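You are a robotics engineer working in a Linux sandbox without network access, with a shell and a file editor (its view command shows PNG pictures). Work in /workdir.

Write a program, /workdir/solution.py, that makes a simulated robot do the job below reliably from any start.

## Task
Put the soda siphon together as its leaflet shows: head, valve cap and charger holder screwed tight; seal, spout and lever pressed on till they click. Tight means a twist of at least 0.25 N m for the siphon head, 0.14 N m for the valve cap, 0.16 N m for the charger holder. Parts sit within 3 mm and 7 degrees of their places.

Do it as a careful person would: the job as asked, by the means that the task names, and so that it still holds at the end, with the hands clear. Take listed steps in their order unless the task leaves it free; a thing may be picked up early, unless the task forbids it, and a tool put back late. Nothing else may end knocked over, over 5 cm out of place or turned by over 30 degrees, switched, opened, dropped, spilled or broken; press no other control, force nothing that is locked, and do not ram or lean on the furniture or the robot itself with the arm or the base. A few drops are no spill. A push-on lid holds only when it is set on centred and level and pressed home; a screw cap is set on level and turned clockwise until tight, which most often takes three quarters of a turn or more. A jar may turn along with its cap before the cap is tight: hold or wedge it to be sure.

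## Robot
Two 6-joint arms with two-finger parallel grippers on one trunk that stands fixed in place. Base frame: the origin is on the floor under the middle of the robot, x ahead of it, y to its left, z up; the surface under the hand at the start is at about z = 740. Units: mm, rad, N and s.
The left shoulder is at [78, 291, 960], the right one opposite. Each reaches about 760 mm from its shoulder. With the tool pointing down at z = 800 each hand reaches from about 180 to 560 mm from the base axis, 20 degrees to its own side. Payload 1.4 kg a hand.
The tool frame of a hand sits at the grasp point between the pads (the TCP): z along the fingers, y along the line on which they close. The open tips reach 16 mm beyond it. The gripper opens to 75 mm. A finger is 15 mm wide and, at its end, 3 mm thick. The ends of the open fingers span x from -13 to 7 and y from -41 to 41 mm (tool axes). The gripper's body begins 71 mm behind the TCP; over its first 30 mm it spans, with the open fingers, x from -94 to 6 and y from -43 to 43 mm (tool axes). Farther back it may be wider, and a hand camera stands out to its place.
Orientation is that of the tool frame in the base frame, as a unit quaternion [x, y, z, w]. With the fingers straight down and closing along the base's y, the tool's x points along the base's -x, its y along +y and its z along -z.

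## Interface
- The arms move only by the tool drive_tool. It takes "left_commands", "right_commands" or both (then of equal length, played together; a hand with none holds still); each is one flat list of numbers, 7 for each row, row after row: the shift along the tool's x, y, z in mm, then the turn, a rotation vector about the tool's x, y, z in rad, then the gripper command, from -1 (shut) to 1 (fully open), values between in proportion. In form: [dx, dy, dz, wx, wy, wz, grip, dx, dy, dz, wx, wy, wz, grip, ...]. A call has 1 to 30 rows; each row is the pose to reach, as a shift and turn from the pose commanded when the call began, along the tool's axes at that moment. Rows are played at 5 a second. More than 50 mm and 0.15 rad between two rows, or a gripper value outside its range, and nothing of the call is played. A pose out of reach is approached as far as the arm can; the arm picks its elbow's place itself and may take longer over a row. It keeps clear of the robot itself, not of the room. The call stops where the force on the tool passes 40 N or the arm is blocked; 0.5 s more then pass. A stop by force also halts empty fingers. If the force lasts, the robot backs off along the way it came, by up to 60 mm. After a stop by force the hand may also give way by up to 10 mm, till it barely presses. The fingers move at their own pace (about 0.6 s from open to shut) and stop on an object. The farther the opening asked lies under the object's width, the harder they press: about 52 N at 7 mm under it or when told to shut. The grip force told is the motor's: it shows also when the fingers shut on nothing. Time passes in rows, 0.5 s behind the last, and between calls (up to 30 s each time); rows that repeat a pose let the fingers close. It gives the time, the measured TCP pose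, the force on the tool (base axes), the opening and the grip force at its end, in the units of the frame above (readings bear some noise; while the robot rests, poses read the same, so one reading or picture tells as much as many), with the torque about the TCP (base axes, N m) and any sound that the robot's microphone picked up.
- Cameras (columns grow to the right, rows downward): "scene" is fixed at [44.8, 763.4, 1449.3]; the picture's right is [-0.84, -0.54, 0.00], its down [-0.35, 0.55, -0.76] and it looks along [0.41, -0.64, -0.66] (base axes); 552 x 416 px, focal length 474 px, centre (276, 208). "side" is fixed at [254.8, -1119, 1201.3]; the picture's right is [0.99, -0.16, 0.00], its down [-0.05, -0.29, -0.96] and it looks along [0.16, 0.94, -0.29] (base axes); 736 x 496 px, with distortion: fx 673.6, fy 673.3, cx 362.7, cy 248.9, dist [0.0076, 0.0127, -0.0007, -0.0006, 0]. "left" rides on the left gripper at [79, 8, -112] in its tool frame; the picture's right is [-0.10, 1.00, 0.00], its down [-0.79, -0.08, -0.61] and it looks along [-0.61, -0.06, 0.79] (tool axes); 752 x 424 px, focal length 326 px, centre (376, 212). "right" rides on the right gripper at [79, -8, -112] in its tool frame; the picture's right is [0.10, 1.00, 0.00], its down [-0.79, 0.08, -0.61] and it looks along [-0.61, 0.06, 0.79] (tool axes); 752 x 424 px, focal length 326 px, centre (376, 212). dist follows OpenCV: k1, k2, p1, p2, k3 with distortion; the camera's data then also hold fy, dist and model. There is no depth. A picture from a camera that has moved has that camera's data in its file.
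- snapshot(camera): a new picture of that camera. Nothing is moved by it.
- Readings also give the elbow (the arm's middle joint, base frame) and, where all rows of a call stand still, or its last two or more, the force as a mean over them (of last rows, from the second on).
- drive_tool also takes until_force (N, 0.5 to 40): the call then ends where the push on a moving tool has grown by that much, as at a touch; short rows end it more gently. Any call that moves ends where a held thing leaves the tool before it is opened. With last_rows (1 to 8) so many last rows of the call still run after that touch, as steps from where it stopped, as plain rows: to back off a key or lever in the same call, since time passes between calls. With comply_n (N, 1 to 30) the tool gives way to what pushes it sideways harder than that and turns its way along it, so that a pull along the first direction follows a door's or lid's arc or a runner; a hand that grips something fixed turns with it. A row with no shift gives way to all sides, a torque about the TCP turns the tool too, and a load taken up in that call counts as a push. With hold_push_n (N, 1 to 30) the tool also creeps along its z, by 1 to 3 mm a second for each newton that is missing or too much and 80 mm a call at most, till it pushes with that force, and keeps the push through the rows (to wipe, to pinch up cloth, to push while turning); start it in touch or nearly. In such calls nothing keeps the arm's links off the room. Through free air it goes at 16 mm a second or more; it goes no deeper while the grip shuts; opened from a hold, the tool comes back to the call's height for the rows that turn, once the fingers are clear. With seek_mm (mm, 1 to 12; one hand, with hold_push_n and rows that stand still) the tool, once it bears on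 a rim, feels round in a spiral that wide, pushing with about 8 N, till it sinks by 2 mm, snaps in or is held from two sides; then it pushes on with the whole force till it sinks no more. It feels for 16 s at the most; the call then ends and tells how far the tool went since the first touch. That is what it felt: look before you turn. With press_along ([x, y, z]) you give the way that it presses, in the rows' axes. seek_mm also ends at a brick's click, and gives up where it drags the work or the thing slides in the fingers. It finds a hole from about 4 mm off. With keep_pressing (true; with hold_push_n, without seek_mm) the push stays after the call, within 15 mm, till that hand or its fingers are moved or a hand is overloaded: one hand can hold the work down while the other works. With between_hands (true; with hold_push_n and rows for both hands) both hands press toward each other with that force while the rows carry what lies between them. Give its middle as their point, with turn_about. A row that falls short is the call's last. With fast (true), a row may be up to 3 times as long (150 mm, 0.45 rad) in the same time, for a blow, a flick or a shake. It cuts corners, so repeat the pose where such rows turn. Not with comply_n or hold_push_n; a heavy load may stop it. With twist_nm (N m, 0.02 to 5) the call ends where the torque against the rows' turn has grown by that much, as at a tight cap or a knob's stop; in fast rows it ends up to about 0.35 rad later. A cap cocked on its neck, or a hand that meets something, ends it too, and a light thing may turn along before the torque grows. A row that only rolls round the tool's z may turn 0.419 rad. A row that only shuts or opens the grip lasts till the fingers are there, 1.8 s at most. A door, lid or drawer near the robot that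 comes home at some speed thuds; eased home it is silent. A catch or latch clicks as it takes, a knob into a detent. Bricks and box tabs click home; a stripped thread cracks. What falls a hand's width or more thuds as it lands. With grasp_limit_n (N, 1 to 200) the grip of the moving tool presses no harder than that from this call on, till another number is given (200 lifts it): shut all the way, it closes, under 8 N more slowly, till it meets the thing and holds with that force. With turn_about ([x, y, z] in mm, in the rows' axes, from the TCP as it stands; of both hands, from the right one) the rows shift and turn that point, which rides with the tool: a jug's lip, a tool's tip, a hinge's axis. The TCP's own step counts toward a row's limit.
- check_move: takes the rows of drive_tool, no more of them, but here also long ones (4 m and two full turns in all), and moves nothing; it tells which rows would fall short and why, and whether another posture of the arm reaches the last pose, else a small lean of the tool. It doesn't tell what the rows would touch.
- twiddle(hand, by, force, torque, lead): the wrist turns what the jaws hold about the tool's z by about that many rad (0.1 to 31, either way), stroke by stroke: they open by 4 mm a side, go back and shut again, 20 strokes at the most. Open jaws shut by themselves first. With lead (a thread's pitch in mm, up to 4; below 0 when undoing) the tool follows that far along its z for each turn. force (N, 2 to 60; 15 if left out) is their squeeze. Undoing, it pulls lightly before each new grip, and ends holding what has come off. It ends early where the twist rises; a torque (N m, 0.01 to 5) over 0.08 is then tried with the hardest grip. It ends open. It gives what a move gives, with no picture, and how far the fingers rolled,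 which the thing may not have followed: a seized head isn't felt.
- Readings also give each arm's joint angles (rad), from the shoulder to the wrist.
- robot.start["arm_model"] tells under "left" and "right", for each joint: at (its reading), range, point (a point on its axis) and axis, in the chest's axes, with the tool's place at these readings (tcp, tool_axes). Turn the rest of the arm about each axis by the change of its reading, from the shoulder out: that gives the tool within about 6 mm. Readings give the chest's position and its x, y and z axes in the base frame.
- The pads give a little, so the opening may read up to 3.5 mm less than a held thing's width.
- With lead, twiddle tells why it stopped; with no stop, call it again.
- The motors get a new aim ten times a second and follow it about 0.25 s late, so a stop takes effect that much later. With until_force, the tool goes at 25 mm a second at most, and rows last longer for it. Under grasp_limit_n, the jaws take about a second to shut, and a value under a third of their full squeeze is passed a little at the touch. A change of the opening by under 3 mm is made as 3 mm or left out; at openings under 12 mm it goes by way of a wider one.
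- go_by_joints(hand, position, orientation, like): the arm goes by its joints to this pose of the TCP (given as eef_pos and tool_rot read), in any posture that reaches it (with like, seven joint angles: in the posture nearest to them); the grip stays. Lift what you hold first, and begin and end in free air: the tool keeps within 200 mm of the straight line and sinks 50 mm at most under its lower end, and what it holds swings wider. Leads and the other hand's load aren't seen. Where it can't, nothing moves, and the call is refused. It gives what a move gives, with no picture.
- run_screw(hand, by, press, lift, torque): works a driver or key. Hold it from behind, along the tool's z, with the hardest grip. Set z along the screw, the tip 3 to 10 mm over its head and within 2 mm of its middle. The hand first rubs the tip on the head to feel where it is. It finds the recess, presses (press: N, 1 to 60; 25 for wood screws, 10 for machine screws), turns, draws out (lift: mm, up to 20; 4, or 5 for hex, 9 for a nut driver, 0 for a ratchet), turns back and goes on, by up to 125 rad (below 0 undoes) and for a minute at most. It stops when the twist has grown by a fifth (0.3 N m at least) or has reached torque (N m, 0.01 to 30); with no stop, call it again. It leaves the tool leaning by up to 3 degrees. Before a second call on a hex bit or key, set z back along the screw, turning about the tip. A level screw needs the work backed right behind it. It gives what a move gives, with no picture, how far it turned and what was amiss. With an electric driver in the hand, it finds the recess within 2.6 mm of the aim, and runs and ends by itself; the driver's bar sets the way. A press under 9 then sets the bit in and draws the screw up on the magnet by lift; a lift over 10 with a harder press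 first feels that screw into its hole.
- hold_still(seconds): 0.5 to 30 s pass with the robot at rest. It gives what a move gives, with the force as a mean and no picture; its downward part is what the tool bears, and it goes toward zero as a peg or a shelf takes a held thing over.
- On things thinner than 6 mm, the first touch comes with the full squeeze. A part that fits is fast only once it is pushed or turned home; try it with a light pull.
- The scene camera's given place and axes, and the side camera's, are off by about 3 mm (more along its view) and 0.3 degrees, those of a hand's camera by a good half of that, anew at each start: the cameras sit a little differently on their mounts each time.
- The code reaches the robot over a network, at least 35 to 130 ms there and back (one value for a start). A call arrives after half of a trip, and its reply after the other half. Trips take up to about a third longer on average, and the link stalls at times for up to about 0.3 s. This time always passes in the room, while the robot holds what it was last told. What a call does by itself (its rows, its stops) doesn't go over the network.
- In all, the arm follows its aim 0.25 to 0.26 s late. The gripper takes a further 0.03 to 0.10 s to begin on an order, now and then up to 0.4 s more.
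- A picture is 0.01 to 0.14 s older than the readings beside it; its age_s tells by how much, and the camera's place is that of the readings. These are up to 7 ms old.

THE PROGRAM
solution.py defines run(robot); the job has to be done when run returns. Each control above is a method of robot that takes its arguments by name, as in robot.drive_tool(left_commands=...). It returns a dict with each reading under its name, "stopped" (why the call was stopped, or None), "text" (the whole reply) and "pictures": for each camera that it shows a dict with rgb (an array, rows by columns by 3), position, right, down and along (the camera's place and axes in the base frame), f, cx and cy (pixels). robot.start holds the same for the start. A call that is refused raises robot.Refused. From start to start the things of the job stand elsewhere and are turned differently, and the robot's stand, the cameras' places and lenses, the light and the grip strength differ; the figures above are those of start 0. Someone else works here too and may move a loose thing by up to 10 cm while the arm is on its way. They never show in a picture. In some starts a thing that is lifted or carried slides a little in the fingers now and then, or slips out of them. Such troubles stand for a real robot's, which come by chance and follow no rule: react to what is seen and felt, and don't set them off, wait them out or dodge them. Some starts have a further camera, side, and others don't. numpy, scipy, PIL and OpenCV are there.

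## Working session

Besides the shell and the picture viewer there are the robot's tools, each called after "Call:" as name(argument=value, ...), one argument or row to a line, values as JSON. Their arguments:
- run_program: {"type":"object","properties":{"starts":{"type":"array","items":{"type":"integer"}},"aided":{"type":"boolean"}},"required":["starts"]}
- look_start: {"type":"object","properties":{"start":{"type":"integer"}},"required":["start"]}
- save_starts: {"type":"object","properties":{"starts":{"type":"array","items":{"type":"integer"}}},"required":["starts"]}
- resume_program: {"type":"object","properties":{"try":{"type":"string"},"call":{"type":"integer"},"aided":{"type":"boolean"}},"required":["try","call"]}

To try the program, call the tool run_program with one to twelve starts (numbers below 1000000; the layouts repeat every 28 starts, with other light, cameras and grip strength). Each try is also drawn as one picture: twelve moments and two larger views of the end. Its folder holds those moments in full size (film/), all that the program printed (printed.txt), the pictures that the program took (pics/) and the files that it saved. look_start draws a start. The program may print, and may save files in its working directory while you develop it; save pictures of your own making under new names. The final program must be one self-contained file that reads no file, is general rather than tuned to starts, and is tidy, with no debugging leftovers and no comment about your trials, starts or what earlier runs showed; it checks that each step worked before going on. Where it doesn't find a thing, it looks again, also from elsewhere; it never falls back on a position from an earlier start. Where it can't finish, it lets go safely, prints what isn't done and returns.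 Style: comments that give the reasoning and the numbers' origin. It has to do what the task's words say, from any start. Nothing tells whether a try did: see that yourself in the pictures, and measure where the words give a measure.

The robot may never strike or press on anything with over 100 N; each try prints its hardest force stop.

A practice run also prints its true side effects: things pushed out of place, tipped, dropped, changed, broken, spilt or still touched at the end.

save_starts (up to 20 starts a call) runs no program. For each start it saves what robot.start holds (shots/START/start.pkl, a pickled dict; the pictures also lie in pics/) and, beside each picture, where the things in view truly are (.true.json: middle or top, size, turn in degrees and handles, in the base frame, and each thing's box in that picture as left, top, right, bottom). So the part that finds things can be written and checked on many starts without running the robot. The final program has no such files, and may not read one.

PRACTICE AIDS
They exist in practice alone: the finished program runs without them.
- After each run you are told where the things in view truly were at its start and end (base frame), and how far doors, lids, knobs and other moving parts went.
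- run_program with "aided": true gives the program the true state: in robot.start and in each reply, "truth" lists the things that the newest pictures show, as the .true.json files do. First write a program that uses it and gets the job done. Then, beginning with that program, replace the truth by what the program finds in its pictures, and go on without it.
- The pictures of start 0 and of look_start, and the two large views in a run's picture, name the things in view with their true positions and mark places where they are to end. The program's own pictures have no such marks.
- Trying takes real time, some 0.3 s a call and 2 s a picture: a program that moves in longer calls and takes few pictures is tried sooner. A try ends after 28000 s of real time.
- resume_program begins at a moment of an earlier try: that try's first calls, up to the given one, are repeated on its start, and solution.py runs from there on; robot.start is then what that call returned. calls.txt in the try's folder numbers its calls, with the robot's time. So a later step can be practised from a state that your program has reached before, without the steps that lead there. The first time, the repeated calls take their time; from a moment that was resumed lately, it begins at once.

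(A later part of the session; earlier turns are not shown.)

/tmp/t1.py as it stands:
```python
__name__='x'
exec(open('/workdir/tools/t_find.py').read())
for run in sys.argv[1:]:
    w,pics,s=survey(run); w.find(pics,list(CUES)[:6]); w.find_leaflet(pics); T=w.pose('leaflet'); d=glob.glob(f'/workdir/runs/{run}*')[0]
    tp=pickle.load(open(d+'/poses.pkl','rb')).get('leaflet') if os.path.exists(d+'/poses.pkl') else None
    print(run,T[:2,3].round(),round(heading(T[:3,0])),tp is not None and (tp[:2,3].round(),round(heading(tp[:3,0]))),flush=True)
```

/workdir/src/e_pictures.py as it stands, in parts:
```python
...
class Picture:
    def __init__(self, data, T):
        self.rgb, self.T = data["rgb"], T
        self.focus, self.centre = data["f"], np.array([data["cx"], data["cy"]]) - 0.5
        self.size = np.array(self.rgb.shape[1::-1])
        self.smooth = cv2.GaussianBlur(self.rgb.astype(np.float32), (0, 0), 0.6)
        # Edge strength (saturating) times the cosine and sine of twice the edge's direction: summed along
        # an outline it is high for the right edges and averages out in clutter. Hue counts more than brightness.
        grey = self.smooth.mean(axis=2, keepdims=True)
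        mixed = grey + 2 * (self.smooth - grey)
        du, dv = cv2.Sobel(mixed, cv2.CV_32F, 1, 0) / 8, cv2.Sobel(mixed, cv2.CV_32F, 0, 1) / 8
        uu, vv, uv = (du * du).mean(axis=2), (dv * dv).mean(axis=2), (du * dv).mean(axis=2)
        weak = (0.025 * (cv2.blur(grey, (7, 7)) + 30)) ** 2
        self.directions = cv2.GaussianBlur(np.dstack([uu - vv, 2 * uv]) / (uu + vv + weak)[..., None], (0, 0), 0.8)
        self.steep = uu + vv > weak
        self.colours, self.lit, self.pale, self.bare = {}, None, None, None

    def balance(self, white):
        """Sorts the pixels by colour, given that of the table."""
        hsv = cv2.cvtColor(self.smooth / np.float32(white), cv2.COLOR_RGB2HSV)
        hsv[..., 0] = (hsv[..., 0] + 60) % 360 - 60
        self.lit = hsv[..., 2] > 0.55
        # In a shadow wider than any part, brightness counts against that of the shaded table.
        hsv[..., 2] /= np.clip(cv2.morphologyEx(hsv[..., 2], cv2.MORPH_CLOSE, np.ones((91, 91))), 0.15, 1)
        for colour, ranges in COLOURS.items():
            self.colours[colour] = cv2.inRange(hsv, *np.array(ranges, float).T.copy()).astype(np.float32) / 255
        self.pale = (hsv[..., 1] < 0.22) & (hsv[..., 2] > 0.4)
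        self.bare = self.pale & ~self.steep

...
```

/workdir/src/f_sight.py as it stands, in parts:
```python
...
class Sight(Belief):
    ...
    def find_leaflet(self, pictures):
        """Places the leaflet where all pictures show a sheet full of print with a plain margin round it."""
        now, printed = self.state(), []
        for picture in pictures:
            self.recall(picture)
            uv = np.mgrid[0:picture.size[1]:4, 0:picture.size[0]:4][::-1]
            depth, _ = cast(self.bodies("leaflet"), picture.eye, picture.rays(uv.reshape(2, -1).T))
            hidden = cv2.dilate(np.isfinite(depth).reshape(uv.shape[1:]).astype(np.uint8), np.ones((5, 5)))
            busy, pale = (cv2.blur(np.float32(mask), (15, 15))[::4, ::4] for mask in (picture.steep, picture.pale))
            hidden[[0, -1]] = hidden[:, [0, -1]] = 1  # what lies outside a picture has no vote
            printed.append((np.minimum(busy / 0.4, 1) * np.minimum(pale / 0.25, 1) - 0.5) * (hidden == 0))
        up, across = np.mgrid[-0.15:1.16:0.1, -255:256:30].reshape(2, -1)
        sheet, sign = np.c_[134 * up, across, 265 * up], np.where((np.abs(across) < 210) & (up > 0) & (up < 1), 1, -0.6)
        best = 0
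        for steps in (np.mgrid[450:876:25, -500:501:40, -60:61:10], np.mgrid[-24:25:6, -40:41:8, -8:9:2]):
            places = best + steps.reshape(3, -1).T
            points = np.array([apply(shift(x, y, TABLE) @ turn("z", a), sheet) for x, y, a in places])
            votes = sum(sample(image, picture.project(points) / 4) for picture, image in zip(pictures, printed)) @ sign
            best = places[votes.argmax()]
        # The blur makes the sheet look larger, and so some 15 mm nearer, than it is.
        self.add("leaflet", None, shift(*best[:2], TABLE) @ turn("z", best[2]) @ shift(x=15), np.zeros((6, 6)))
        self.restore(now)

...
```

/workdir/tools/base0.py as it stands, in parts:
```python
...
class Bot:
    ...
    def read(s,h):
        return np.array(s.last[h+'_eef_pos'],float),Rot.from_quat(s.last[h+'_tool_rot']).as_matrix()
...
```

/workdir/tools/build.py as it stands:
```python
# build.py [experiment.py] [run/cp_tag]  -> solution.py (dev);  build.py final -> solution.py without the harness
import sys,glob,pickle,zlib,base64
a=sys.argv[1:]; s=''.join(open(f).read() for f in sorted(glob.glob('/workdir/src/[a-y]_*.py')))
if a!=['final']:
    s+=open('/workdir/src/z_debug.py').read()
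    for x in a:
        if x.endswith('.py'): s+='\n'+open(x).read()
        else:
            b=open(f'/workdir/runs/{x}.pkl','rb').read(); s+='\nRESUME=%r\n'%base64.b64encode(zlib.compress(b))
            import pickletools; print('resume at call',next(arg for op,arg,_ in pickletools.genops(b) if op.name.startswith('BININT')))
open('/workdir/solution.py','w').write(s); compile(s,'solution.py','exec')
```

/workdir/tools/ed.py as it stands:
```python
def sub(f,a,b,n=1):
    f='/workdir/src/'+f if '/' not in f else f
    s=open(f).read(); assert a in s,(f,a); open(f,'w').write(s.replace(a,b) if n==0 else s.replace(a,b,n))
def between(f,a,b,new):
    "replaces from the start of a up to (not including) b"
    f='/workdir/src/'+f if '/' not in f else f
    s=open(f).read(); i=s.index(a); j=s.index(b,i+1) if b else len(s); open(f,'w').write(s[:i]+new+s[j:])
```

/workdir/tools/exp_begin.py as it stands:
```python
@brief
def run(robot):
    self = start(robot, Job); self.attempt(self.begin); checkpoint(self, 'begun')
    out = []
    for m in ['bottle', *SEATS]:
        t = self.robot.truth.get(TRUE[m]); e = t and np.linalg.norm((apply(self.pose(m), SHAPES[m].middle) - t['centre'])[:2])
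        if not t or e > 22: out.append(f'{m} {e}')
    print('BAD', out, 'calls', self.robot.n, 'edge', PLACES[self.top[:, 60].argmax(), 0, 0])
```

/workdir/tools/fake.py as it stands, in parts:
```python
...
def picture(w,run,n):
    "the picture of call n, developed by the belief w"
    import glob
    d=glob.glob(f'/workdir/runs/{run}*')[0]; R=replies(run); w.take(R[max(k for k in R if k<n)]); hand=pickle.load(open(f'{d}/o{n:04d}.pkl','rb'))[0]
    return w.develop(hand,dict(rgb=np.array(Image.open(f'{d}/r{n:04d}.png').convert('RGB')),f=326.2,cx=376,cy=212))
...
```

View /workdir/view/a.png

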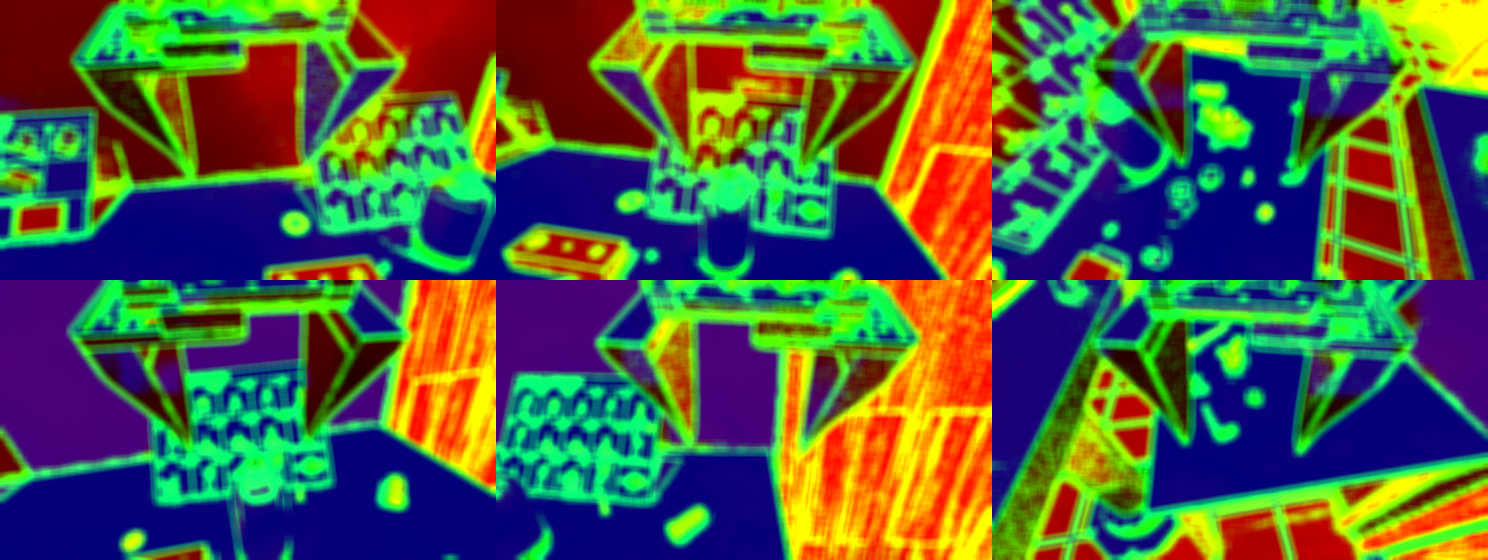

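```bash
cd /workdir; export OPENBLAS_NUM_THREADS=1; python - <<'EOF'
exec(open('tools/ed.py').read())
f='f_sight.py'
sub(f,'''            busy, pale = (cv2.blur(np.float32(mask), (15, 15))[::4, ::4] for mask in (picture.steep, picture.pale))
''','''            busy = cv2.blur(np.float32(picture.steep & ~picture.vivid), (19, 19))[::4, ::4]  # not tiles or wood
''')
sub(f,"np.minimum(busy / 0.4, 1) * np.minimum(pale / 0.25, 1) - 0.5","np.minimum(busy / 0.3, 1) - 0.5")
f='e_pictures.py'
sub(f,"self.colours, self.lit, self.pale, self.bare = {}, None, None, None","self.colours, self.vivid, self.pale, self.bare = {}, None, None, None")
sub(f,"        self.lit = hsv[..., 2] > 0.55\n","")
sub(f,"        self.pale = (hsv","        self.vivid = hsv[..., 1] > 0.5\n        self.pale = (hsv")
EOF
grep -n "\.lit\b" src/*.py; python /tmp/t1.py 039_start2802 039_start2803 039_start2806 010_start2800 010_start2801 010_start2803 & python /tmp/t1.py 010_start2804 010_start2808 010_start2809 010_start2811 010_start2814 010_start2823 010_start2824; wait; python tools/build.py tools/exp_begin.py
```

```text
039_start2802 [753. 242.] -6 False
010_start2804 [771.  45.] 4 False
039_start2803 [734. 241.] -12 False
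010_start2808 [ 785. -191.] -48 (array([ 798., -187.]), -49)
010_start2809 [665. 189.] 4 (array([678., 184.]), 8)
039_start2806 [752. -35.] 4 False
010_start2811 [802.  28.] 0 False
010_start2800 [702.  91.] -4 (array([710.,  75.]), 1)
010_start2814 [684.  -6.] -6 (array([689.,  -5.]), -8)
010_start2801 [ 721. -188.] 0 False
010_start2823 [802.   5.] 4 False
010_start2803 [740. 241.] -12 (array([751., 220.]), -6)
010_start2824 [ 728. -171.] 2 False
```

```bash
cd /workdir; export OPENBLAS_NUM_THREADS=1; sed -i 's/so some 15 mm nearer/so some 20 mm nearer/; s/@ shift(x=15), np.zeros/@ shift(x=20), np.zeros/' src/f_sight.py; python tools/build.py tools/exp_begin.py; (for i in $(seq 20); do sleep 30; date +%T; ps -eo pcpu,cmd --sort=-pcpu | head -4 | cut -c1-100; done > /tmp/ps.txt 2>&1 &)
```

```text
(no output)
```

Call:
run_program(
  starts=[2828,2829,2830,2831,2832,2833,2834,2835,2836,2837,2838,2839],
  aided=true,
)

```text
start 2828: the program ran to its end; ended at 319 s after 113 calls; force stops 0; side effects: none; picture: runs/040_start2828/film.png
truly, at the start (base frame, mm): siphon bottle middle [414.0, 175.0, 832.0], turned -50.0 degrees; neck collar middle [268.0, 306.0, 744.0], turned 5.0 degrees; level sleeve middle [406.0, 418.0, 754.0], turned 26.0 degrees; riser tube middle [625.0, 243.0, 750.0], turned 33.0 degrees; neck gasket middle [377.0, 481.0, 743.0], turned -98.0 degrees; valve piston middle [412.0, -286.0, 758.0], turned -124.0 degrees; valve spring middle [593.0, 129.0, 746.0], turned 56.0 degrees; gas charger middle [307.0, 192.0, 772.0], turned -24.0 degrees; siphon head middle [495.0, -74.0, 771.0], turned 64.0 degrees; valve cap middle [370.0, -206.0, 747.0], turned -4.0 degrees; inlet seal middle [483.0, -239.0, 745.0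], turned -167.0 degrees; charger holder middle [367.0, 54.0, 756.0], turned 75.0 degrees; siphon spout middle [320.0, -51.0, 747.0], turned -79.0 degrees; siphon lever middle [299.0, -182.0, 749.0], turned 74.0 degrees; draining block middle [526.0, 340.0, 759.0], turned -90.0 degrees
truly, at the end (base frame, mm): siphon bottle middle [414.0, 175.0, 832.0], turned -50.0 degrees; neck collar middle [268.0, 306.0, 744.0], turned 5.0 degrees; level sleeve middle [406.0, 418.0, 754.0], turned 26.0 degrees; riser tube middle [625.0, 243.0, 750.0], turned 33.0 degrees; neck gasket middle [377.0, 481.0, 743.0], turned -98.0 degrees; valve piston middle [412.0, -286.0, 758.0], turned -124.0 degrees; valve spring middle [593.0, 129.0, 746.0], turned 56.0 degrees; gas charger middle [307.0, 192.0, 772.0], turned -24.0 degrees; siphon head middle [495.0, -74.0, 771.0], turned 64.0 degrees; valve cap middle [370.0, -206.0, 747.0], turned -4.0 degrees; inlet seal middle [483.0, -239.0, 745.0], turned -167.0 degrees; charger holder middle [367.0, 54.0, 756.0], turned 75.0 degrees; siphon spout middle [320.0, -51.0, 747.0], turned -79.0 degrees; siphon lever middle [299.0, -182.0, 749.0], turned 74.0 degrees; draining block middle [526.0, 340.0, 759.0], turned -90.0 degrees; walnut fudge bar middle [426.0, 710.0, 748.0], turned 4.0 degrees
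Setback: the sleeve is nowhere to be seen.
Setback: the sleeve is nowhere to be seen.
BAD [] calls 113 edge 230

start 2829: the program ran to its end; ended at 82 s after 32 calls; force stops 0; side effects: none; picture: runs/040_start2829/film.png
truly, at the start (base frame, mm): siphon bottle middle [635.0, -179.0, 832.0], turned 83.0 degrees; neck collar middle [742.0, 85.0, 744.0], turned 178.0 degrees; level sleeve middle [508.0, -121.0, 769.0], turned -152.0 degrees; riser tube middle [402.0, 187.0, 750.0], turned -109.0 degrees; neck gasket middle [402.0, 97.0, 743.0], turned 80.0 degrees; valve piston middle [420.0, -201.0, 758.0], turned 92.0 degrees; valve spring middle [607.0, -40.0, 746.0], turned 52.0 degrees; gas charger middle [504.0, -26.0, 772.0], turned 30.0 degrees; siphon head middle [507.0, -296.0, 771.0], turned -12.0 degrees; valve cap middle [488.0, -182.0, 747.0], turned 117.0 degrees; inlet seal middle [373.0, -148.0, 745.0], turned -134.0 degrees; charger holder middle [587.0, -401.0, 756.0], turned 97.0 degrees; siphon spout middle [338.0, -243.0, 747.0], turned -103.0 degrees; siphon lever middle [354.0, -383.0, 749.0], turned 81.0 degrees; walnut fudge bar middle [476.0, 460.0, 748.0], turned 4.0 degrees; brown mailer right inner wall middle [434.0, 589.0, 741.0], turned to 0.0 degrees (shut 90.0, open 0.0)
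truly, at the end (base frame, mm): siphon bottle middle [635.0, -179.0, 832.0], turned 83.0 degrees; neck collar middle [742.0, 85.0, 744.0], turned 178.0 degrees; level sleeve middle [508.0, -121.0, 769.0], turned -152.0 degrees; riser tube middle [402.0, 187.0, 750.0], turned -109.0 degrees; neck gasket middle [402.0, 97.0, 743.0], turned 80.0 degrees; valve piston middle [420.0, -201.0, 758.0], turned 92.0 degrees; valve spring middle [607.0, -40.0, 746.0], turned 52.0 degrees; gas charger middle [504.0, -26.0, 772.0], turned 30.0 degrees; siphon head middle [507.0, -296.0, 771.0], turned -12.0 degrees; valve cap middle [488.0, -182.0, 747.0], turned 117.0 degrees; inlet seal middle [373.0, -148.0, 745.0], turned -134.0 degrees; charger holder middle [587.0, -401.0, 756.0], turned 97.0 degrees; siphon spout middle [338.0, -243.0, 747.0], turned -103.0 degrees; siphon lever middle [354.0, -383.0, 749.0], turned 81.0 degrees; walnut fudge bar middle [476.0, 460.0, 748.0], turned 4.0 degrees; brown mailer right inner wall middle [434.0, 589.0, 741.0], turned to 0.0 degrees (shut 90.0, open 0.0)
truly, parts that move: brown mailer right inner wall turns from 90 (shut) to 0 (open) degrees: 0 at the start, 0 to 0 on the way, 0 at the end
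BAD [] calls 32 edge 280

start 2830: the program ran to its end; ended at 82 s after 33 calls; force stops 0; side effects: none; picture: runs/040_start2830/film.png
truly, at the start (base frame, mm): siphon bottle middle [377.0, 214.0, 832.0], turned 6.0 degrees; neck collar middle [549.0, 60.0, 744.0], turned 171.0 degrees; level sleeve middle [498.0, 459.0, 769.0], turned 82.0 degrees; riser tube middle [658.0, 155.0, 750.0], turned 10.0 degrees; neck gasket middle [564.0, 167.0, 743.0], turned 59.0 degrees; valve piston middle [442.0, 118.0, 758.0], turned 33.0 degrees; valve spring middle [468.0, 207.0, 746.0], turned 140.0 degrees; gas charger middle [533.0, 218.0, 772.0], turned -16.0 degrees; siphon head middle [673.0, -82.0, 771.0], turned 172.0 degrees; valve cap middle [323.0, -225.0, 747.0], turned -36.0 degrees; inlet seal middle [611.0, -172.0, 745.0], turned -133.0 degrees; charger holder middle [550.0, -123.0, 756.0], turned 167.0 degrees; siphon spout middle [460.0, 48.0, 747.0], turned -93.0 degrees; siphon lever middle [333.0, -91.0, 749.0], turned 85.0 degrees; draining block middle [576.0, 390.0, 759.0], turned -90.0 degrees
truly, at the end (base frame, mm): siphon bottle middle [377.0, 214.0, 832.0], turned 6.0 degrees; neck collar middle [549.0, 60.0, 744.0], turned 171.0 degrees; level sleeve middle [498.0, 459.0, 769.0], turned 82.0 degrees; riser tube middle [658.0, 155.0, 750.0], turned 10.0 degrees; neck gasket middle [564.0, 167.0, 743.0], turned 59.0 degrees; valve piston middle [442.0, 118.0, 758.0], turned 33.0 degrees; valve spring middle [468.0, 207.0, 746.0], turned 140.0 degrees; gas charger middle [533.0, 218.0, 772.0], turned -16.0 degrees; siphon head middle [673.0, -82.0, 771.0], turned 172.0 degrees; valve cap middle [323.0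, -225.0, 747.0], turned -36.0 degrees; inlet seal middle [611.0, -172.0, 745.0], turned -133.0 degrees; charger holder middle [550.0, -123.0, 756.0], turned 167.0 degrees; siphon spout middle [460.0, 48.0, 747.0], turned -93.0 degrees; siphon lever middle [333.0, -91.0, 749.0], turned 85.0 degrees; draining block middle [576.0, 390.0, 759.0], turned -90.0 degrees
BAD [] calls 33 edge 280

start 2831: the program did not end by itself; ended at 85 s after 33 calls; force stops 0; side effects: none; picture: runs/040_start2831/film.png
truly, at the start (base frame, mm): siphon bottle middle [605.0, 203.0, 832.0], turned 122.0 degrees; neck collar middle [450.0, 470.0, 744.0], turned 38.0 degrees; level sleeve middle [373.0, 455.0, 769.0], turned 174.0 degrees; riser tube middle [426.0, 222.0, 750.0], turned -44.0 degrees; neck gasket middle [667.0, 449.0, 743.0], turned 153.0 degrees; valve piston middle [700.0, 101.0, 758.0], turned -125.0 degrees; valve spring middle [317.0, 50.0, 746.0], turned 180.0 degrees; gas charger middle [317.0, 111.0, 772.0], turned 67.0 degrees; siphon head middle [472.0, 85.0, 771.0], turned 66.0 degrees; valve cap middle [506.0, -65.0, 747.0], turned 46.0 degrees; inlet seal middle [306.0, 194.0, 745.0], turned 24.0 degrees; charger holder middle [663.0, -96.0, 756.0], turned 49.0 degrees; siphon spout middle [375.0, 5.0, 747.0], turned -75.0 degrees; siphon lever middle [418.0, -119.0, 749.0], turned 104.0 degrees
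truly, at the end (base frame, mm): siphon bottle middle [605.0, 203.0, 832.0], turned 122.0 degrees; neck collar middle [450.0, 470.0, 744.0], turned 38.0 degrees; level sleeve middle [373.0, 455.0, 769.0], turned 174.0 degrees; riser tube middle [426.0, 222.0, 750.0], turned -44.0 degrees; neck gasket middle [667.0, 449.0, 743.0], turned 153.0 degrees; valve piston middle [700.0, 101.0, 758.0], turned -125.0 degrees; valve spring middle [317.0, 50.0, 746.0], turned 180.0 degrees; gas charger middle [317.0, 111.0, 772.0], turned 67.0 degrees; siphon head middle [472.0, 85.0, 771.0], turned 66.0 degrees; valve cap middle [506.0, -65.0, 747.0], turned 46.0 degrees; inlet seal middle [306.0, 194.0, 745.0], turned 24.0 degrees; charger holder middle [663.0, -96.0, 756.0], turned 49.0 degrees; siphon spout middle [375.0, 5.0, 747.0], turned -75.0 degrees; siphon lever middle [418.0, -119.0, 749.0], turned 104.0 degrees; draining block middle [576.0, 390.0, 759.0], turned -90.0 degrees

start 2832: the program ran to its end; ended at 84 s after 33 calls; force stops 0; side effects: none; picture: runs/040_start2832/film.png
truly, at the start (base frame, mm): siphon bottle middle [531.0, 369.0, 832.0], turned -89.0 degrees; neck collar middle [695.0, 14.0, 744.0], turned 150.0 degrees; level sleeve middle [699.0, 339.0, 769.0], turned -46.0 degrees; riser tube middle [461.0, 208.0, 750.0], turned -71.0 degrees; neck gasket middle [414.0, 222.0, 743.0], turned -98.0 degrees; valve piston middle [578.0, 93.0, 758.0], turned 129.0 degrees; valve spring middle [412.0, 110.0, 746.0], turned -10.0 degrees; gas charger middle [692.0, -52.0, 772.0], turned 104.0 degrees; siphon head middle [552.0, -18.0, 771.0], turned -126.0 degrees; valve cap middle [516.0, 122.0, 747.0], turned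 25.0 degrees; inlet seal middle [463.0, -36.0, 745.0], turned 105.0 degrees; charger holder middle [678.0, -285.0, 756.0], turned -108.0 degrees; siphon spout middle [510.0, -177.0, 747.0], turned -100.0 degrees; siphon lever middle [379.0, -176.0, 749.0], turned 105.0 degrees; draining block middle [626.0, 240.0, 759.0], turned -90.0 degrees
truly, at the end (base frame, mm): siphon bottle middle [531.0, 369.0, 832.0], turned -89.0 degrees; neck collar middle [695.0, 14.0, 744.0], turned 150.0 degrees; level sleeve middle [699.0, 339.0, 769.0], turned -46.0 degrees; riser tube middle [461.0, 208.0, 750.0], turned -71.0 degrees; neck gasket middle [414.0, 222.0, 743.0], turned -98.0 degrees; valve piston middle [578.0, 93.0, 758.0], turned 129.0 degrees; valve spring middle [412.0, 110.0, 746.0], turned -10.0 degrees; gas charger middle [692.0, -52.0, 772.0], turned 104.0 degrees; siphon head middle [552.0, -18.0, 771.0], turned -126.0 degrees; valve cap middle [516.0, 122.0, 747.0], turned 25.0 degrees; inlet seal middle [463.0, -36.0, 745.0], turned 105.0 degrees; charger holder middle [678.0, -285.0, 756.0], turned -108.0 degrees; siphon spout middle [510.0, -177.0, 747.0], turned -100.0 degrees; siphon lever middle [379.0, -176.0, 749.0], turned 105.0 degrees; walnut fudge bar middle [526.0, 610.0, 748.0], turned 4.0 degrees
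BAD [] calls 33 edge 320

start 2833: the program ran to its end; ended at 81 s after 32 calls; force stops 0; side effects: none; picture: runs/040_start2833/film.png
truly, at the start (base frame, mm): siphon bottle middle [497.0, 18.0, 832.0], turned -52.0 degrees; neck collar middle [287.0, -110.0, 744.0], turned -72.0 degrees; level sleeve middle [522.0, 326.0, 769.0], turned 156.0 degrees; riser tube middle [277.0, 89.0, 750.0], turned 174.0 degrees; neck gasket middle [445.0, 253.0, 743.0], turned 34.0 degrees; valve piston middle [598.0, -449.0, 758.0], turned -7.0 degrees; valve spring middle [519.0, -445.0, 746.0], turned -22.0 degrees; gas charger middle [331.0, 226.0, 772.0], turned 172.0 degrees; siphon head middle [621.0, -276.0, 771.0], turned 83.0 degrees; valve cap middle [361.0, -357.0, 747.0], turned -2.0 degrees; inlet seal middle [352.0, -35.0, 745.0], turned -65.0 degrees; charger holder middle [438.0, -355.0, 756.0], turned 125.0 degrees; siphon spout middle [371.0, -265.0, 747.0], turned -71.0 degrees; siphon lever middle [288.0, -244.0, 749.0], turned 108.0 degrees; draining block middle [522.0, 221.0, 759.0], turned -96.0 degrees; walnut fudge bar middle [426.0, 560.0, 748.0], turned 4.0 degrees
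truly, at the end (base frame, mm): siphon bottle middle [497.0, 18.0, 832.0], turned -52.0 degrees; neck collar middle [287.0, -110.0, 744.0], turned -72.0 degrees; level sleeve middle [522.0, 326.0, 769.0], turned 156.0 degrees; riser tube middle [277.0, 89.0, 750.0], turned 174.0 degrees; neck gasket middle [445.0, 253.0, 743.0], turned 34.0 degrees; valve piston middle [598.0, -449.0, 758.0], turned -7.0 degrees; valve spring middle [519.0, -445.0, 746.0], turned -22.0 degrees; gas charger middle [331.0, 226.0, 772.0], turned 172.0 degrees; siphon head middle [621.0, -276.0, 771.0], turned 83.0 degrees; valve cap middle [361.0, -357.0, 747.0], turned -2.0 degrees; inlet seal middle [352.0, -35.0, 745.0], turned -65.0 degrees; charger holder middle [438.0, -355.0, 756.0], turned 125.0 degrees; siphon spout middle [371.0, -265.0, 747.0], turned -71.0 degrees; siphon lever middle [288.0, -244.0, 749.0], turned 108.0 degrees; walnut fudge bar middle [426.0, 560.0, 748.0], turned 4.0 degrees; brown mailer right inner wall middle [384.0, 689.0, 741.0], turned to 0.0 degrees (shut 90.0, open 0.0)
truly, parts that move: brown mailer right inner wall turns from 90 (shut) to 0 (open) degrees: 0 at the start, 0 to 0 on the way, 0 at the end
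BAD [] calls 32 edge 220

start 2834: the program ran to its end; ended at 86 s after 33 calls; force stops 0; side effects: none; picture: runs/040_start2834/film.png
truly, at the start (base frame, mm): siphon bottle middle [680.0, 222.0, 832.0], turned 76.0 degrees; neck collar middle [365.0, 308.0, 744.0], turned 157.0 degrees; level sleeve middle [476.0, 94.0, 769.0], turned -118.0 degrees; riser tube middle [480.0, 321.0, 750.0], turned 162.0 degrees; neck gasket middle [603.0, 373.0, 743.0], turned 35.0 degrees; valve piston middle [416.0, 115.0, 758.0], turned 71.0 degrees; valve spring middle [404.0, -38.0, 746.0], turned -11.0 degrees; gas charger middle [520.0, -50.0, 772.0], turned -9.0 degrees; siphon head middle [617.0, -202.0, 771.0], turned 107.0 degrees; valve cap middle [339.0, 20.0, 747.0], turned -1.0 degrees; inlet seal middle [647.0, 72.0, 745.0], turned 137.0 degrees; charger holder middle [525.0, -323.0, 756.0], turned 167.0 degrees; siphon spout middle [472.0, -126.0, 747.0], turned -100.0 degrees; siphon lever middle [402.0, -257.0, 749.0], turned 68.0 degrees; draining block middle [576.0, 240.0, 759.0], turned -90.0 degrees
truly, at the end (base frame, mm): siphon bottle middle [680.0, 222.0, 832.0], turned 76.0 degrees; neck collar middle [365.0, 308.0, 744.0], turned 157.0 degrees; level sleeve middle [476.0, 94.0, 769.0], turned -118.0 degrees; riser tube middle [480.0, 321.0, 750.0], turned 162.0 degrees; neck gasket middle [603.0, 373.0, 743.0], turned 35.0 degrees; valve piston middle [416.0, 115.0, 758.0], turned 71.0 degrees; valve spring middle [404.0, -38.0, 746.0], turned -11.0 degrees; gas charger middle [520.0, -50.0, 772.0], turned -9.0 degrees; siphon head middle [617.0, -202.0, 771.0], turned 107.0 degrees; valve cap middle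 [339.0, 20.0, 747.0], turned -1.0 degrees; inlet seal middle [647.0, 72.0, 745.0], turned 137.0 degrees; charger holder middle [525.0, -323.0, 756.0], turned 167.0 degrees; siphon spout middle [472.0, -126.0, 747.0], turned -100.0 degrees; siphon lever middle [402.0, -257.0, 749.0], turned 68.0 degrees; walnut fudge bar middle [476.0, 610.0, 748.0], turned 4.0 degrees; draining block middle [576.0, 240.0, 759.0], turned -90.0 degrees
BAD [] calls 33 edge 270

start 2835: the program ran to its end; ended at 500 s after 188 calls; force stops 0; side effects: none; picture: runs/040_start2835/film.png
truly, at the start (base frame, mm): siphon bottle middle [643.0, 29.0, 832.0], turned 132.0 degrees; neck collar middle [376.0, 61.0, 744.0], turned 157.0 degrees; level sleeve middle [556.0, 201.0, 769.0], turned -173.0 degrees; riser tube middle [726.0, 267.0, 750.0], turned -171.0 degrees; neck gasket middle [515.0, 143.0, 743.0], turned -72.0 degrees; valve piston middle [559.0, -116.0, 758.0], turned 28.0 degrees; valve spring middle [466.0, 31.0, 746.0], turned -95.0 degrees; gas charger middle [740.0, -99.0, 772.0], turned -72.0 degrees; siphon head middle [654.0, -147.0, 771.0], turned 66.0 degrees; valve cap middle [479.0, -272.0, 747.0], turned 60.0 degrees; inlet seal middle [514.0, 30.0, 745.0], turned -95.0 degrees; charger holder middle [555.0, -330.0, 756.0], turned 122.0 degrees; siphon spout middle [491.0, -111.0, 747.0], turned -122.0 degrees; siphon lever middle [401.0, -140.0, 749.0], turned 82.0 degrees
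truly, at the end (base frame, mm): siphon bottle middle [643.0, 29.0, 832.0], turned 132.0 degrees; neck collar middle [376.0, 61.0, 744.0], turned 157.0 degrees; level sleeve middle [556.0, 201.0, 769.0], turned -173.0 degrees; riser tube middle [726.0, 267.0, 750.0], turned -171.0 degrees; neck gasket middle [515.0, 143.0, 743.0], turned -72.0 degrees; valve piston middle [559.0, -116.0, 758.0], turned 28.0 degrees; valve spring middle [466.0, 31.0, 746.0], turned -95.0 degrees; gas charger middle [740.0, -99.0, 772.0], turned -72.0 degrees; siphon head middle [654.0, -147.0, 771.0], turned 66.0 degrees; valve cap middle [479.0, -272.0, 747.0], turned 60.0 degrees; inlet seal middle [514.0, 30.0, 745.0], turned -95.0 degrees; charger holder middle [555.0, -330.0, 756.0], turned 122.0 degrees; siphon spout middle [491.0, -111.0, 747.0], turned -122.0 degrees; siphon lever middle [401.0, -140.0, 749.0], turned 82.0 degrees; draining block middle [626.0, 240.0, 759.0], turned -90.0 degrees
Setback: the charger is nowhere to be seen.
Setback: the charger is nowhere to be seen.
Setback: the charger is nowhere to be seen.
Setback: the charger is nowhere to be seen.
Setback: the charger is nowhere to be seen.
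Setback: the charger is nowhere to be seen.
Setback: the charger is nowhere to be seen.
EXC Trouble('too many setbacks') ['run:2372', 'run:2398', 'attempt:2278']

start 2836: the program did not end by itself; ended at 81 s after 32 calls; force stops 0; side effects: none; picture: runs/040_start2836/film.png
truly, at the start (base frame, mm): siphon bottle middle [659.0, 134.0, 832.0], turned 110.0 degrees; neck collar middle [560.0, 85.0, 744.0], turned 50.0 degrees; level sleeve middle [577.0, -157.0, 769.0], turned 28.0 degrees; riser tube middle [665.0, -119.0, 750.0], turned -125.0 degrees; neck gasket middle [463.0, -137.0, 743.0], turned 51.0 degrees; valve piston middle [230.0, -365.0, 758.0], turned -103.0 degrees; valve spring middle [322.0, -273.0, 746.0], turned 75.0 degrees; gas charger middle [511.0, 34.0, 772.0], turned -83.0 degrees; siphon head middle [596.0, -257.0, 771.0], turned -145.0 degrees; valve cap middle [410.0, -356.0, 747.0], turned 65.0 degrees; inlet seal middle [511.0, -83.0, 745.0], turned 119.0 degrees; charger holder middle [347.0, -65.0, 756.0], turned 141.0 degrees; siphon spout middle [412.0, -8.0, 747.0], turned -139.0 degrees; siphon lever middle [213.0, -184.0, 749.0], turned 52.0 degrees
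truly, at the end (base frame, mm): siphon bottle middle [659.0, 134.0, 832.0], turned 110.0 degrees; neck collar middle [560.0, 85.0, 744.0], turned 50.0 degrees; level sleeve middle [577.0, -157.0, 769.0], turned 28.0 degrees; riser tube middle [665.0, -119.0, 750.0], turned -125.0 degrees; neck gasket middle [463.0, -137.0, 743.0], turned 51.0 degrees; valve piston middle [230.0, -365.0, 758.0], turned -103.0 degrees; valve spring middle [322.0, -273.0, 746.0], turned 75.0 degrees; gas charger middle [511.0, 34.0, 772.0], turned -83.0 degrees; siphon head middle [596.0, -257.0, 771.0], turned -145.0 degrees; valve cap middle [410.0, -356.0, 747.0], turned 65.0 degrees; inlet seal middle [511.0, -83.0, 745.0], turned 119.0 degrees; charger holder middle [347.0, -65.0, 756.0], turned 141.0 degrees; siphon spout middle [412.0, -8.0, 747.0], turned -139.0 degrees; siphon lever middle [213.0, -184.0, 749.0], turned 52.0 degrees

start 2837: the program ran to its end; ended at 84 s after 33 calls; force stops 0; side effects: none; picture: runs/040_start2837/film.png
truly, at the start (base frame, mm): siphon bottle middle [574.0, 187.0, 832.0], turned -92.0 degrees; neck collar middle [324.0, 199.0, 744.0], turned -14.0 degrees; level sleeve middle [485.0, 239.0, 769.0], turned -75.0 degrees; riser tube middle [403.0, 385.0, 750.0], turned -144.0 degrees; neck gasket middle [463.0, 540.0, 743.0], turned -24.0 degrees; valve piston middle [394.0, 35.0, 758.0], turned -179.0 degrees; valve spring middle [333.0, 134.0, 746.0], turned -91.0 degrees; gas charger middle [685.0, 494.0, 772.0], turned 136.0 degrees; siphon head middle [505.0, 2.0, 771.0], turned -93.0 degrees; valve cap middle [551.0, -245.0, 747.0], turned 34.0 degrees; inlet seal middle [489.0, 185.0, 745.0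], turned 87.0 degrees; charger holder middle [610.0, -141.0, 756.0], turned 126.0 degrees; siphon spout middle [340.0, 31.0, 747.0], turned -90.0 degrees; siphon lever middle [379.0, -79.0, 749.0], turned 103.0 degrees
truly, at the end (base frame, mm): siphon bottle middle [574.0, 187.0, 832.0], turned -92.0 degrees; neck collar middle [324.0, 199.0, 744.0], turned -14.0 degrees; level sleeve middle [485.0, 239.0, 769.0], turned -75.0 degrees; riser tube middle [403.0, 385.0, 750.0], turned -144.0 degrees; neck gasket middle [463.0, 540.0, 743.0], turned -24.0 degrees; valve piston middle [394.0, 35.0, 758.0], turned -179.0 degrees; valve spring middle [333.0, 134.0, 746.0], turned -91.0 degrees; gas charger middle [685.0, 494.0, 772.0], turned 136.0 degrees; siphon head middle [505.0, 2.0, 771.0], turned -93.0 degrees; valve cap middle [551.0, -245.0, 747.0], turned 34.0 degrees; inlet seal middle [489.0, 185.0, 745.0], turned 87.0 degrees; charger holder middle [610.0, -141.0, 756.0], turned 126.0 degrees; siphon spout middle [340.0, 31.0, 747.0], turned -90.0 degrees; siphon lever middle [379.0, -79.0, 749.0], turned 103.0 degrees; draining block middle [576.0, 390.0, 759.0], turned -90.0 degrees
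BAD [] calls 33 edge 270

start 2838: the program did not end by itself; ended at 82 s after 33 calls; force stops 0; side effects: none; picture: runs/040_start2838/film.png
truly, at the start (base frame, mm): siphon bottle middle [591.0, 180.0, 832.0], turned -60.0 degrees; neck collar middle [651.0, 457.0, 744.0], turned 89.0 degrees; level sleeve middle [519.0, 344.0, 769.0], turned -169.0 degrees; riser tube middle [435.0, 190.0, 750.0], turned -43.0 degrees; neck gasket middle [473.0, 304.0, 743.0], turned 83.0 degrees; valve piston middle [368.0, 368.0, 758.0], turned 152.0 degrees; valve spring middle [388.0, -193.0, 746.0], turned 150.0 degrees; gas charger middle [335.0, 175.0, 772.0], turned -151.0 degrees; siphon head middle [610.0, -16.0, 771.0], turned 52.0 degrees; valve cap middle [515.0, -85.0, 747.0], turned -4.0 degrees; inlet seal middle [348.0, -33.0, 745.0], turned 135.0 degrees; charger holder middle [621.0, -160.0, 756.0], turned 120.0 degrees; siphon spout middle [442.0, 46.0, 747.0], turned -71.0 degrees; siphon lever middle [322.0, -121.0, 749.0], turned 96.0 degrees
truly, at the end (base frame, mm): siphon bottle middle [591.0, 180.0, 832.0], turned -60.0 degrees; neck collar middle [651.0, 457.0, 744.0], turned 89.0 degrees; level sleeve middle [519.0, 344.0, 769.0], turned -169.0 degrees; riser tube middle [435.0, 190.0, 750.0], turned -43.0 degrees; neck gasket middle [473.0, 304.0, 743.0], turned 83.0 degrees; valve piston middle [368.0, 368.0, 758.0], turned 152.0 degrees; valve spring middle [388.0, -193.0, 746.0], turned 150.0 degrees; gas charger middle [335.0, 175.0, 772.0], turned -151.0 degrees; siphon head middle [610.0, -16.0, 771.0], turned 52.0 degrees; valve cap middle [515.0, -85.0, 747.0], turned -4.0 degrees; inlet seal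 middle [348.0, -33.0, 745.0], turned 135.0 degrees; charger holder middle [621.0, -160.0, 756.0], turned 120.0 degrees; siphon spout middle [442.0, 46.0, 747.0], turned -71.0 degrees; siphon lever middle [322.0, -121.0, 749.0], turned 96.0 degrees; draining block middle [576.0, 390.0, 759.0], turned -90.0 degrees

start 2839: the program ran to its end; ended at 80 s after 32 calls; force stops 0; side effects: none; picture: runs/040_start2839/film.png
truly, at the start (base frame, mm): siphon bottle middle [630.0, -14.0, 832.0], turned -177.0 degrees; neck collar middle [503.0, 120.0, 744.0], turned -23.0 degrees; level sleeve middle [449.0, 227.0, 754.0], turned 113.0 degrees; riser tube middle [492.0, 62.0, 750.0], turned 86.0 degrees; neck gasket middle [501.0, 246.0, 743.0], turned 21.0 degrees; valve piston middle [744.0, 58.0, 758.0], turned -97.0 degrees; valve spring middle [405.0, -388.0, 746.0], turned -15.0 degrees; gas charger middle [607.0, 210.0, 772.0], turned 85.0 degrees; siphon head middle [679.0, -168.0, 771.0], turned -152.0 degrees; valve cap middle [552.0, -411.0, 747.0], turned 5.0 degrees; inlet seal middle [627.0, -423.0, 745.0], turned -47.0 degrees; charger holder middle [577.0, -279.0, 756.0], turned 129.0 degrees; siphon spout middle [534.0, -146.0, 747.0], turned -123.0 degrees; siphon lever middle [445.0, -203.0, 749.0], turned 63.0 degrees
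truly, at the end (base frame, mm): siphon bottle middle [630.0, -14.0, 832.0], turned -177.0 degrees; neck collar middle [503.0, 120.0, 744.0], turned -23.0 degrees; level sleeve middle [449.0, 227.0, 754.0], turned 113.0 degrees; riser tube middle [492.0, 62.0, 750.0], turned 86.0 degrees; neck gasket middle [501.0, 246.0, 743.0], turned 21.0 degrees; valve piston middle [744.0, 58.0, 758.0], turned -97.0 degrees; valve spring middle [405.0, -388.0, 746.0], turned -15.0 degrees; gas charger middle [607.0, 210.0, 772.0], turned 85.0 degrees; siphon head middle [679.0, -168.0, 771.0], turned -152.0 degrees; valve cap middle [552.0, -411.0, 747.0], turned 5.0 degrees; inlet seal middle [627.0, -423.0, 745.0], turned -47.0 degrees; charger holder middle [577.0, -279.0, 756.0], turned 129.0 degrees; siphon spout middle [534.0, -146.0, 747.0], turned -123.0 degrees; siphon lever middle [445.0, -203.0, 749.0], turned 63.0 degrees; walnut fudge bar middle [576.0, 560.0, 748.0], turned 4.0 degrees
BAD [] calls 32 edge 370
```

```bash
cd /workdir; ls; wc -l src/*.py; cat /tmp/ps.txt | head -40
```

```text
pics
runs
shots
solution.py
src
start0
tools
view
   280 src/a_geometry.py
    84 src/b_parts.py
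   141 src/c_arm.py
   134 src/d_belief.py
   218 src/e_pictures.py
   271 src/f_sight.py
   199 src/g_motion.py
   315 src/h_plans.py
   346 src/i_skills.py
   199 src/j_fasten.py
   119 src/k_job.py
    88 src/z_debug.py
  2394 total
07:28:24
%CPU CMD
 0.2 /process_api --firecracker-init --addr 0.0.0.0:2024 --max-ws-buffer-size 32768 --block-local-co
 0.2 [kdamond.0]
07:28:54
%CPU CMD
07:29:24
%CPU CMD
07:29:54
%CPU CMD
07:30:24
%CPU CMD
07:30:54
%CPU CMD
07:31:24
%CPU CMD
07:31:55
%CPU CMD
```

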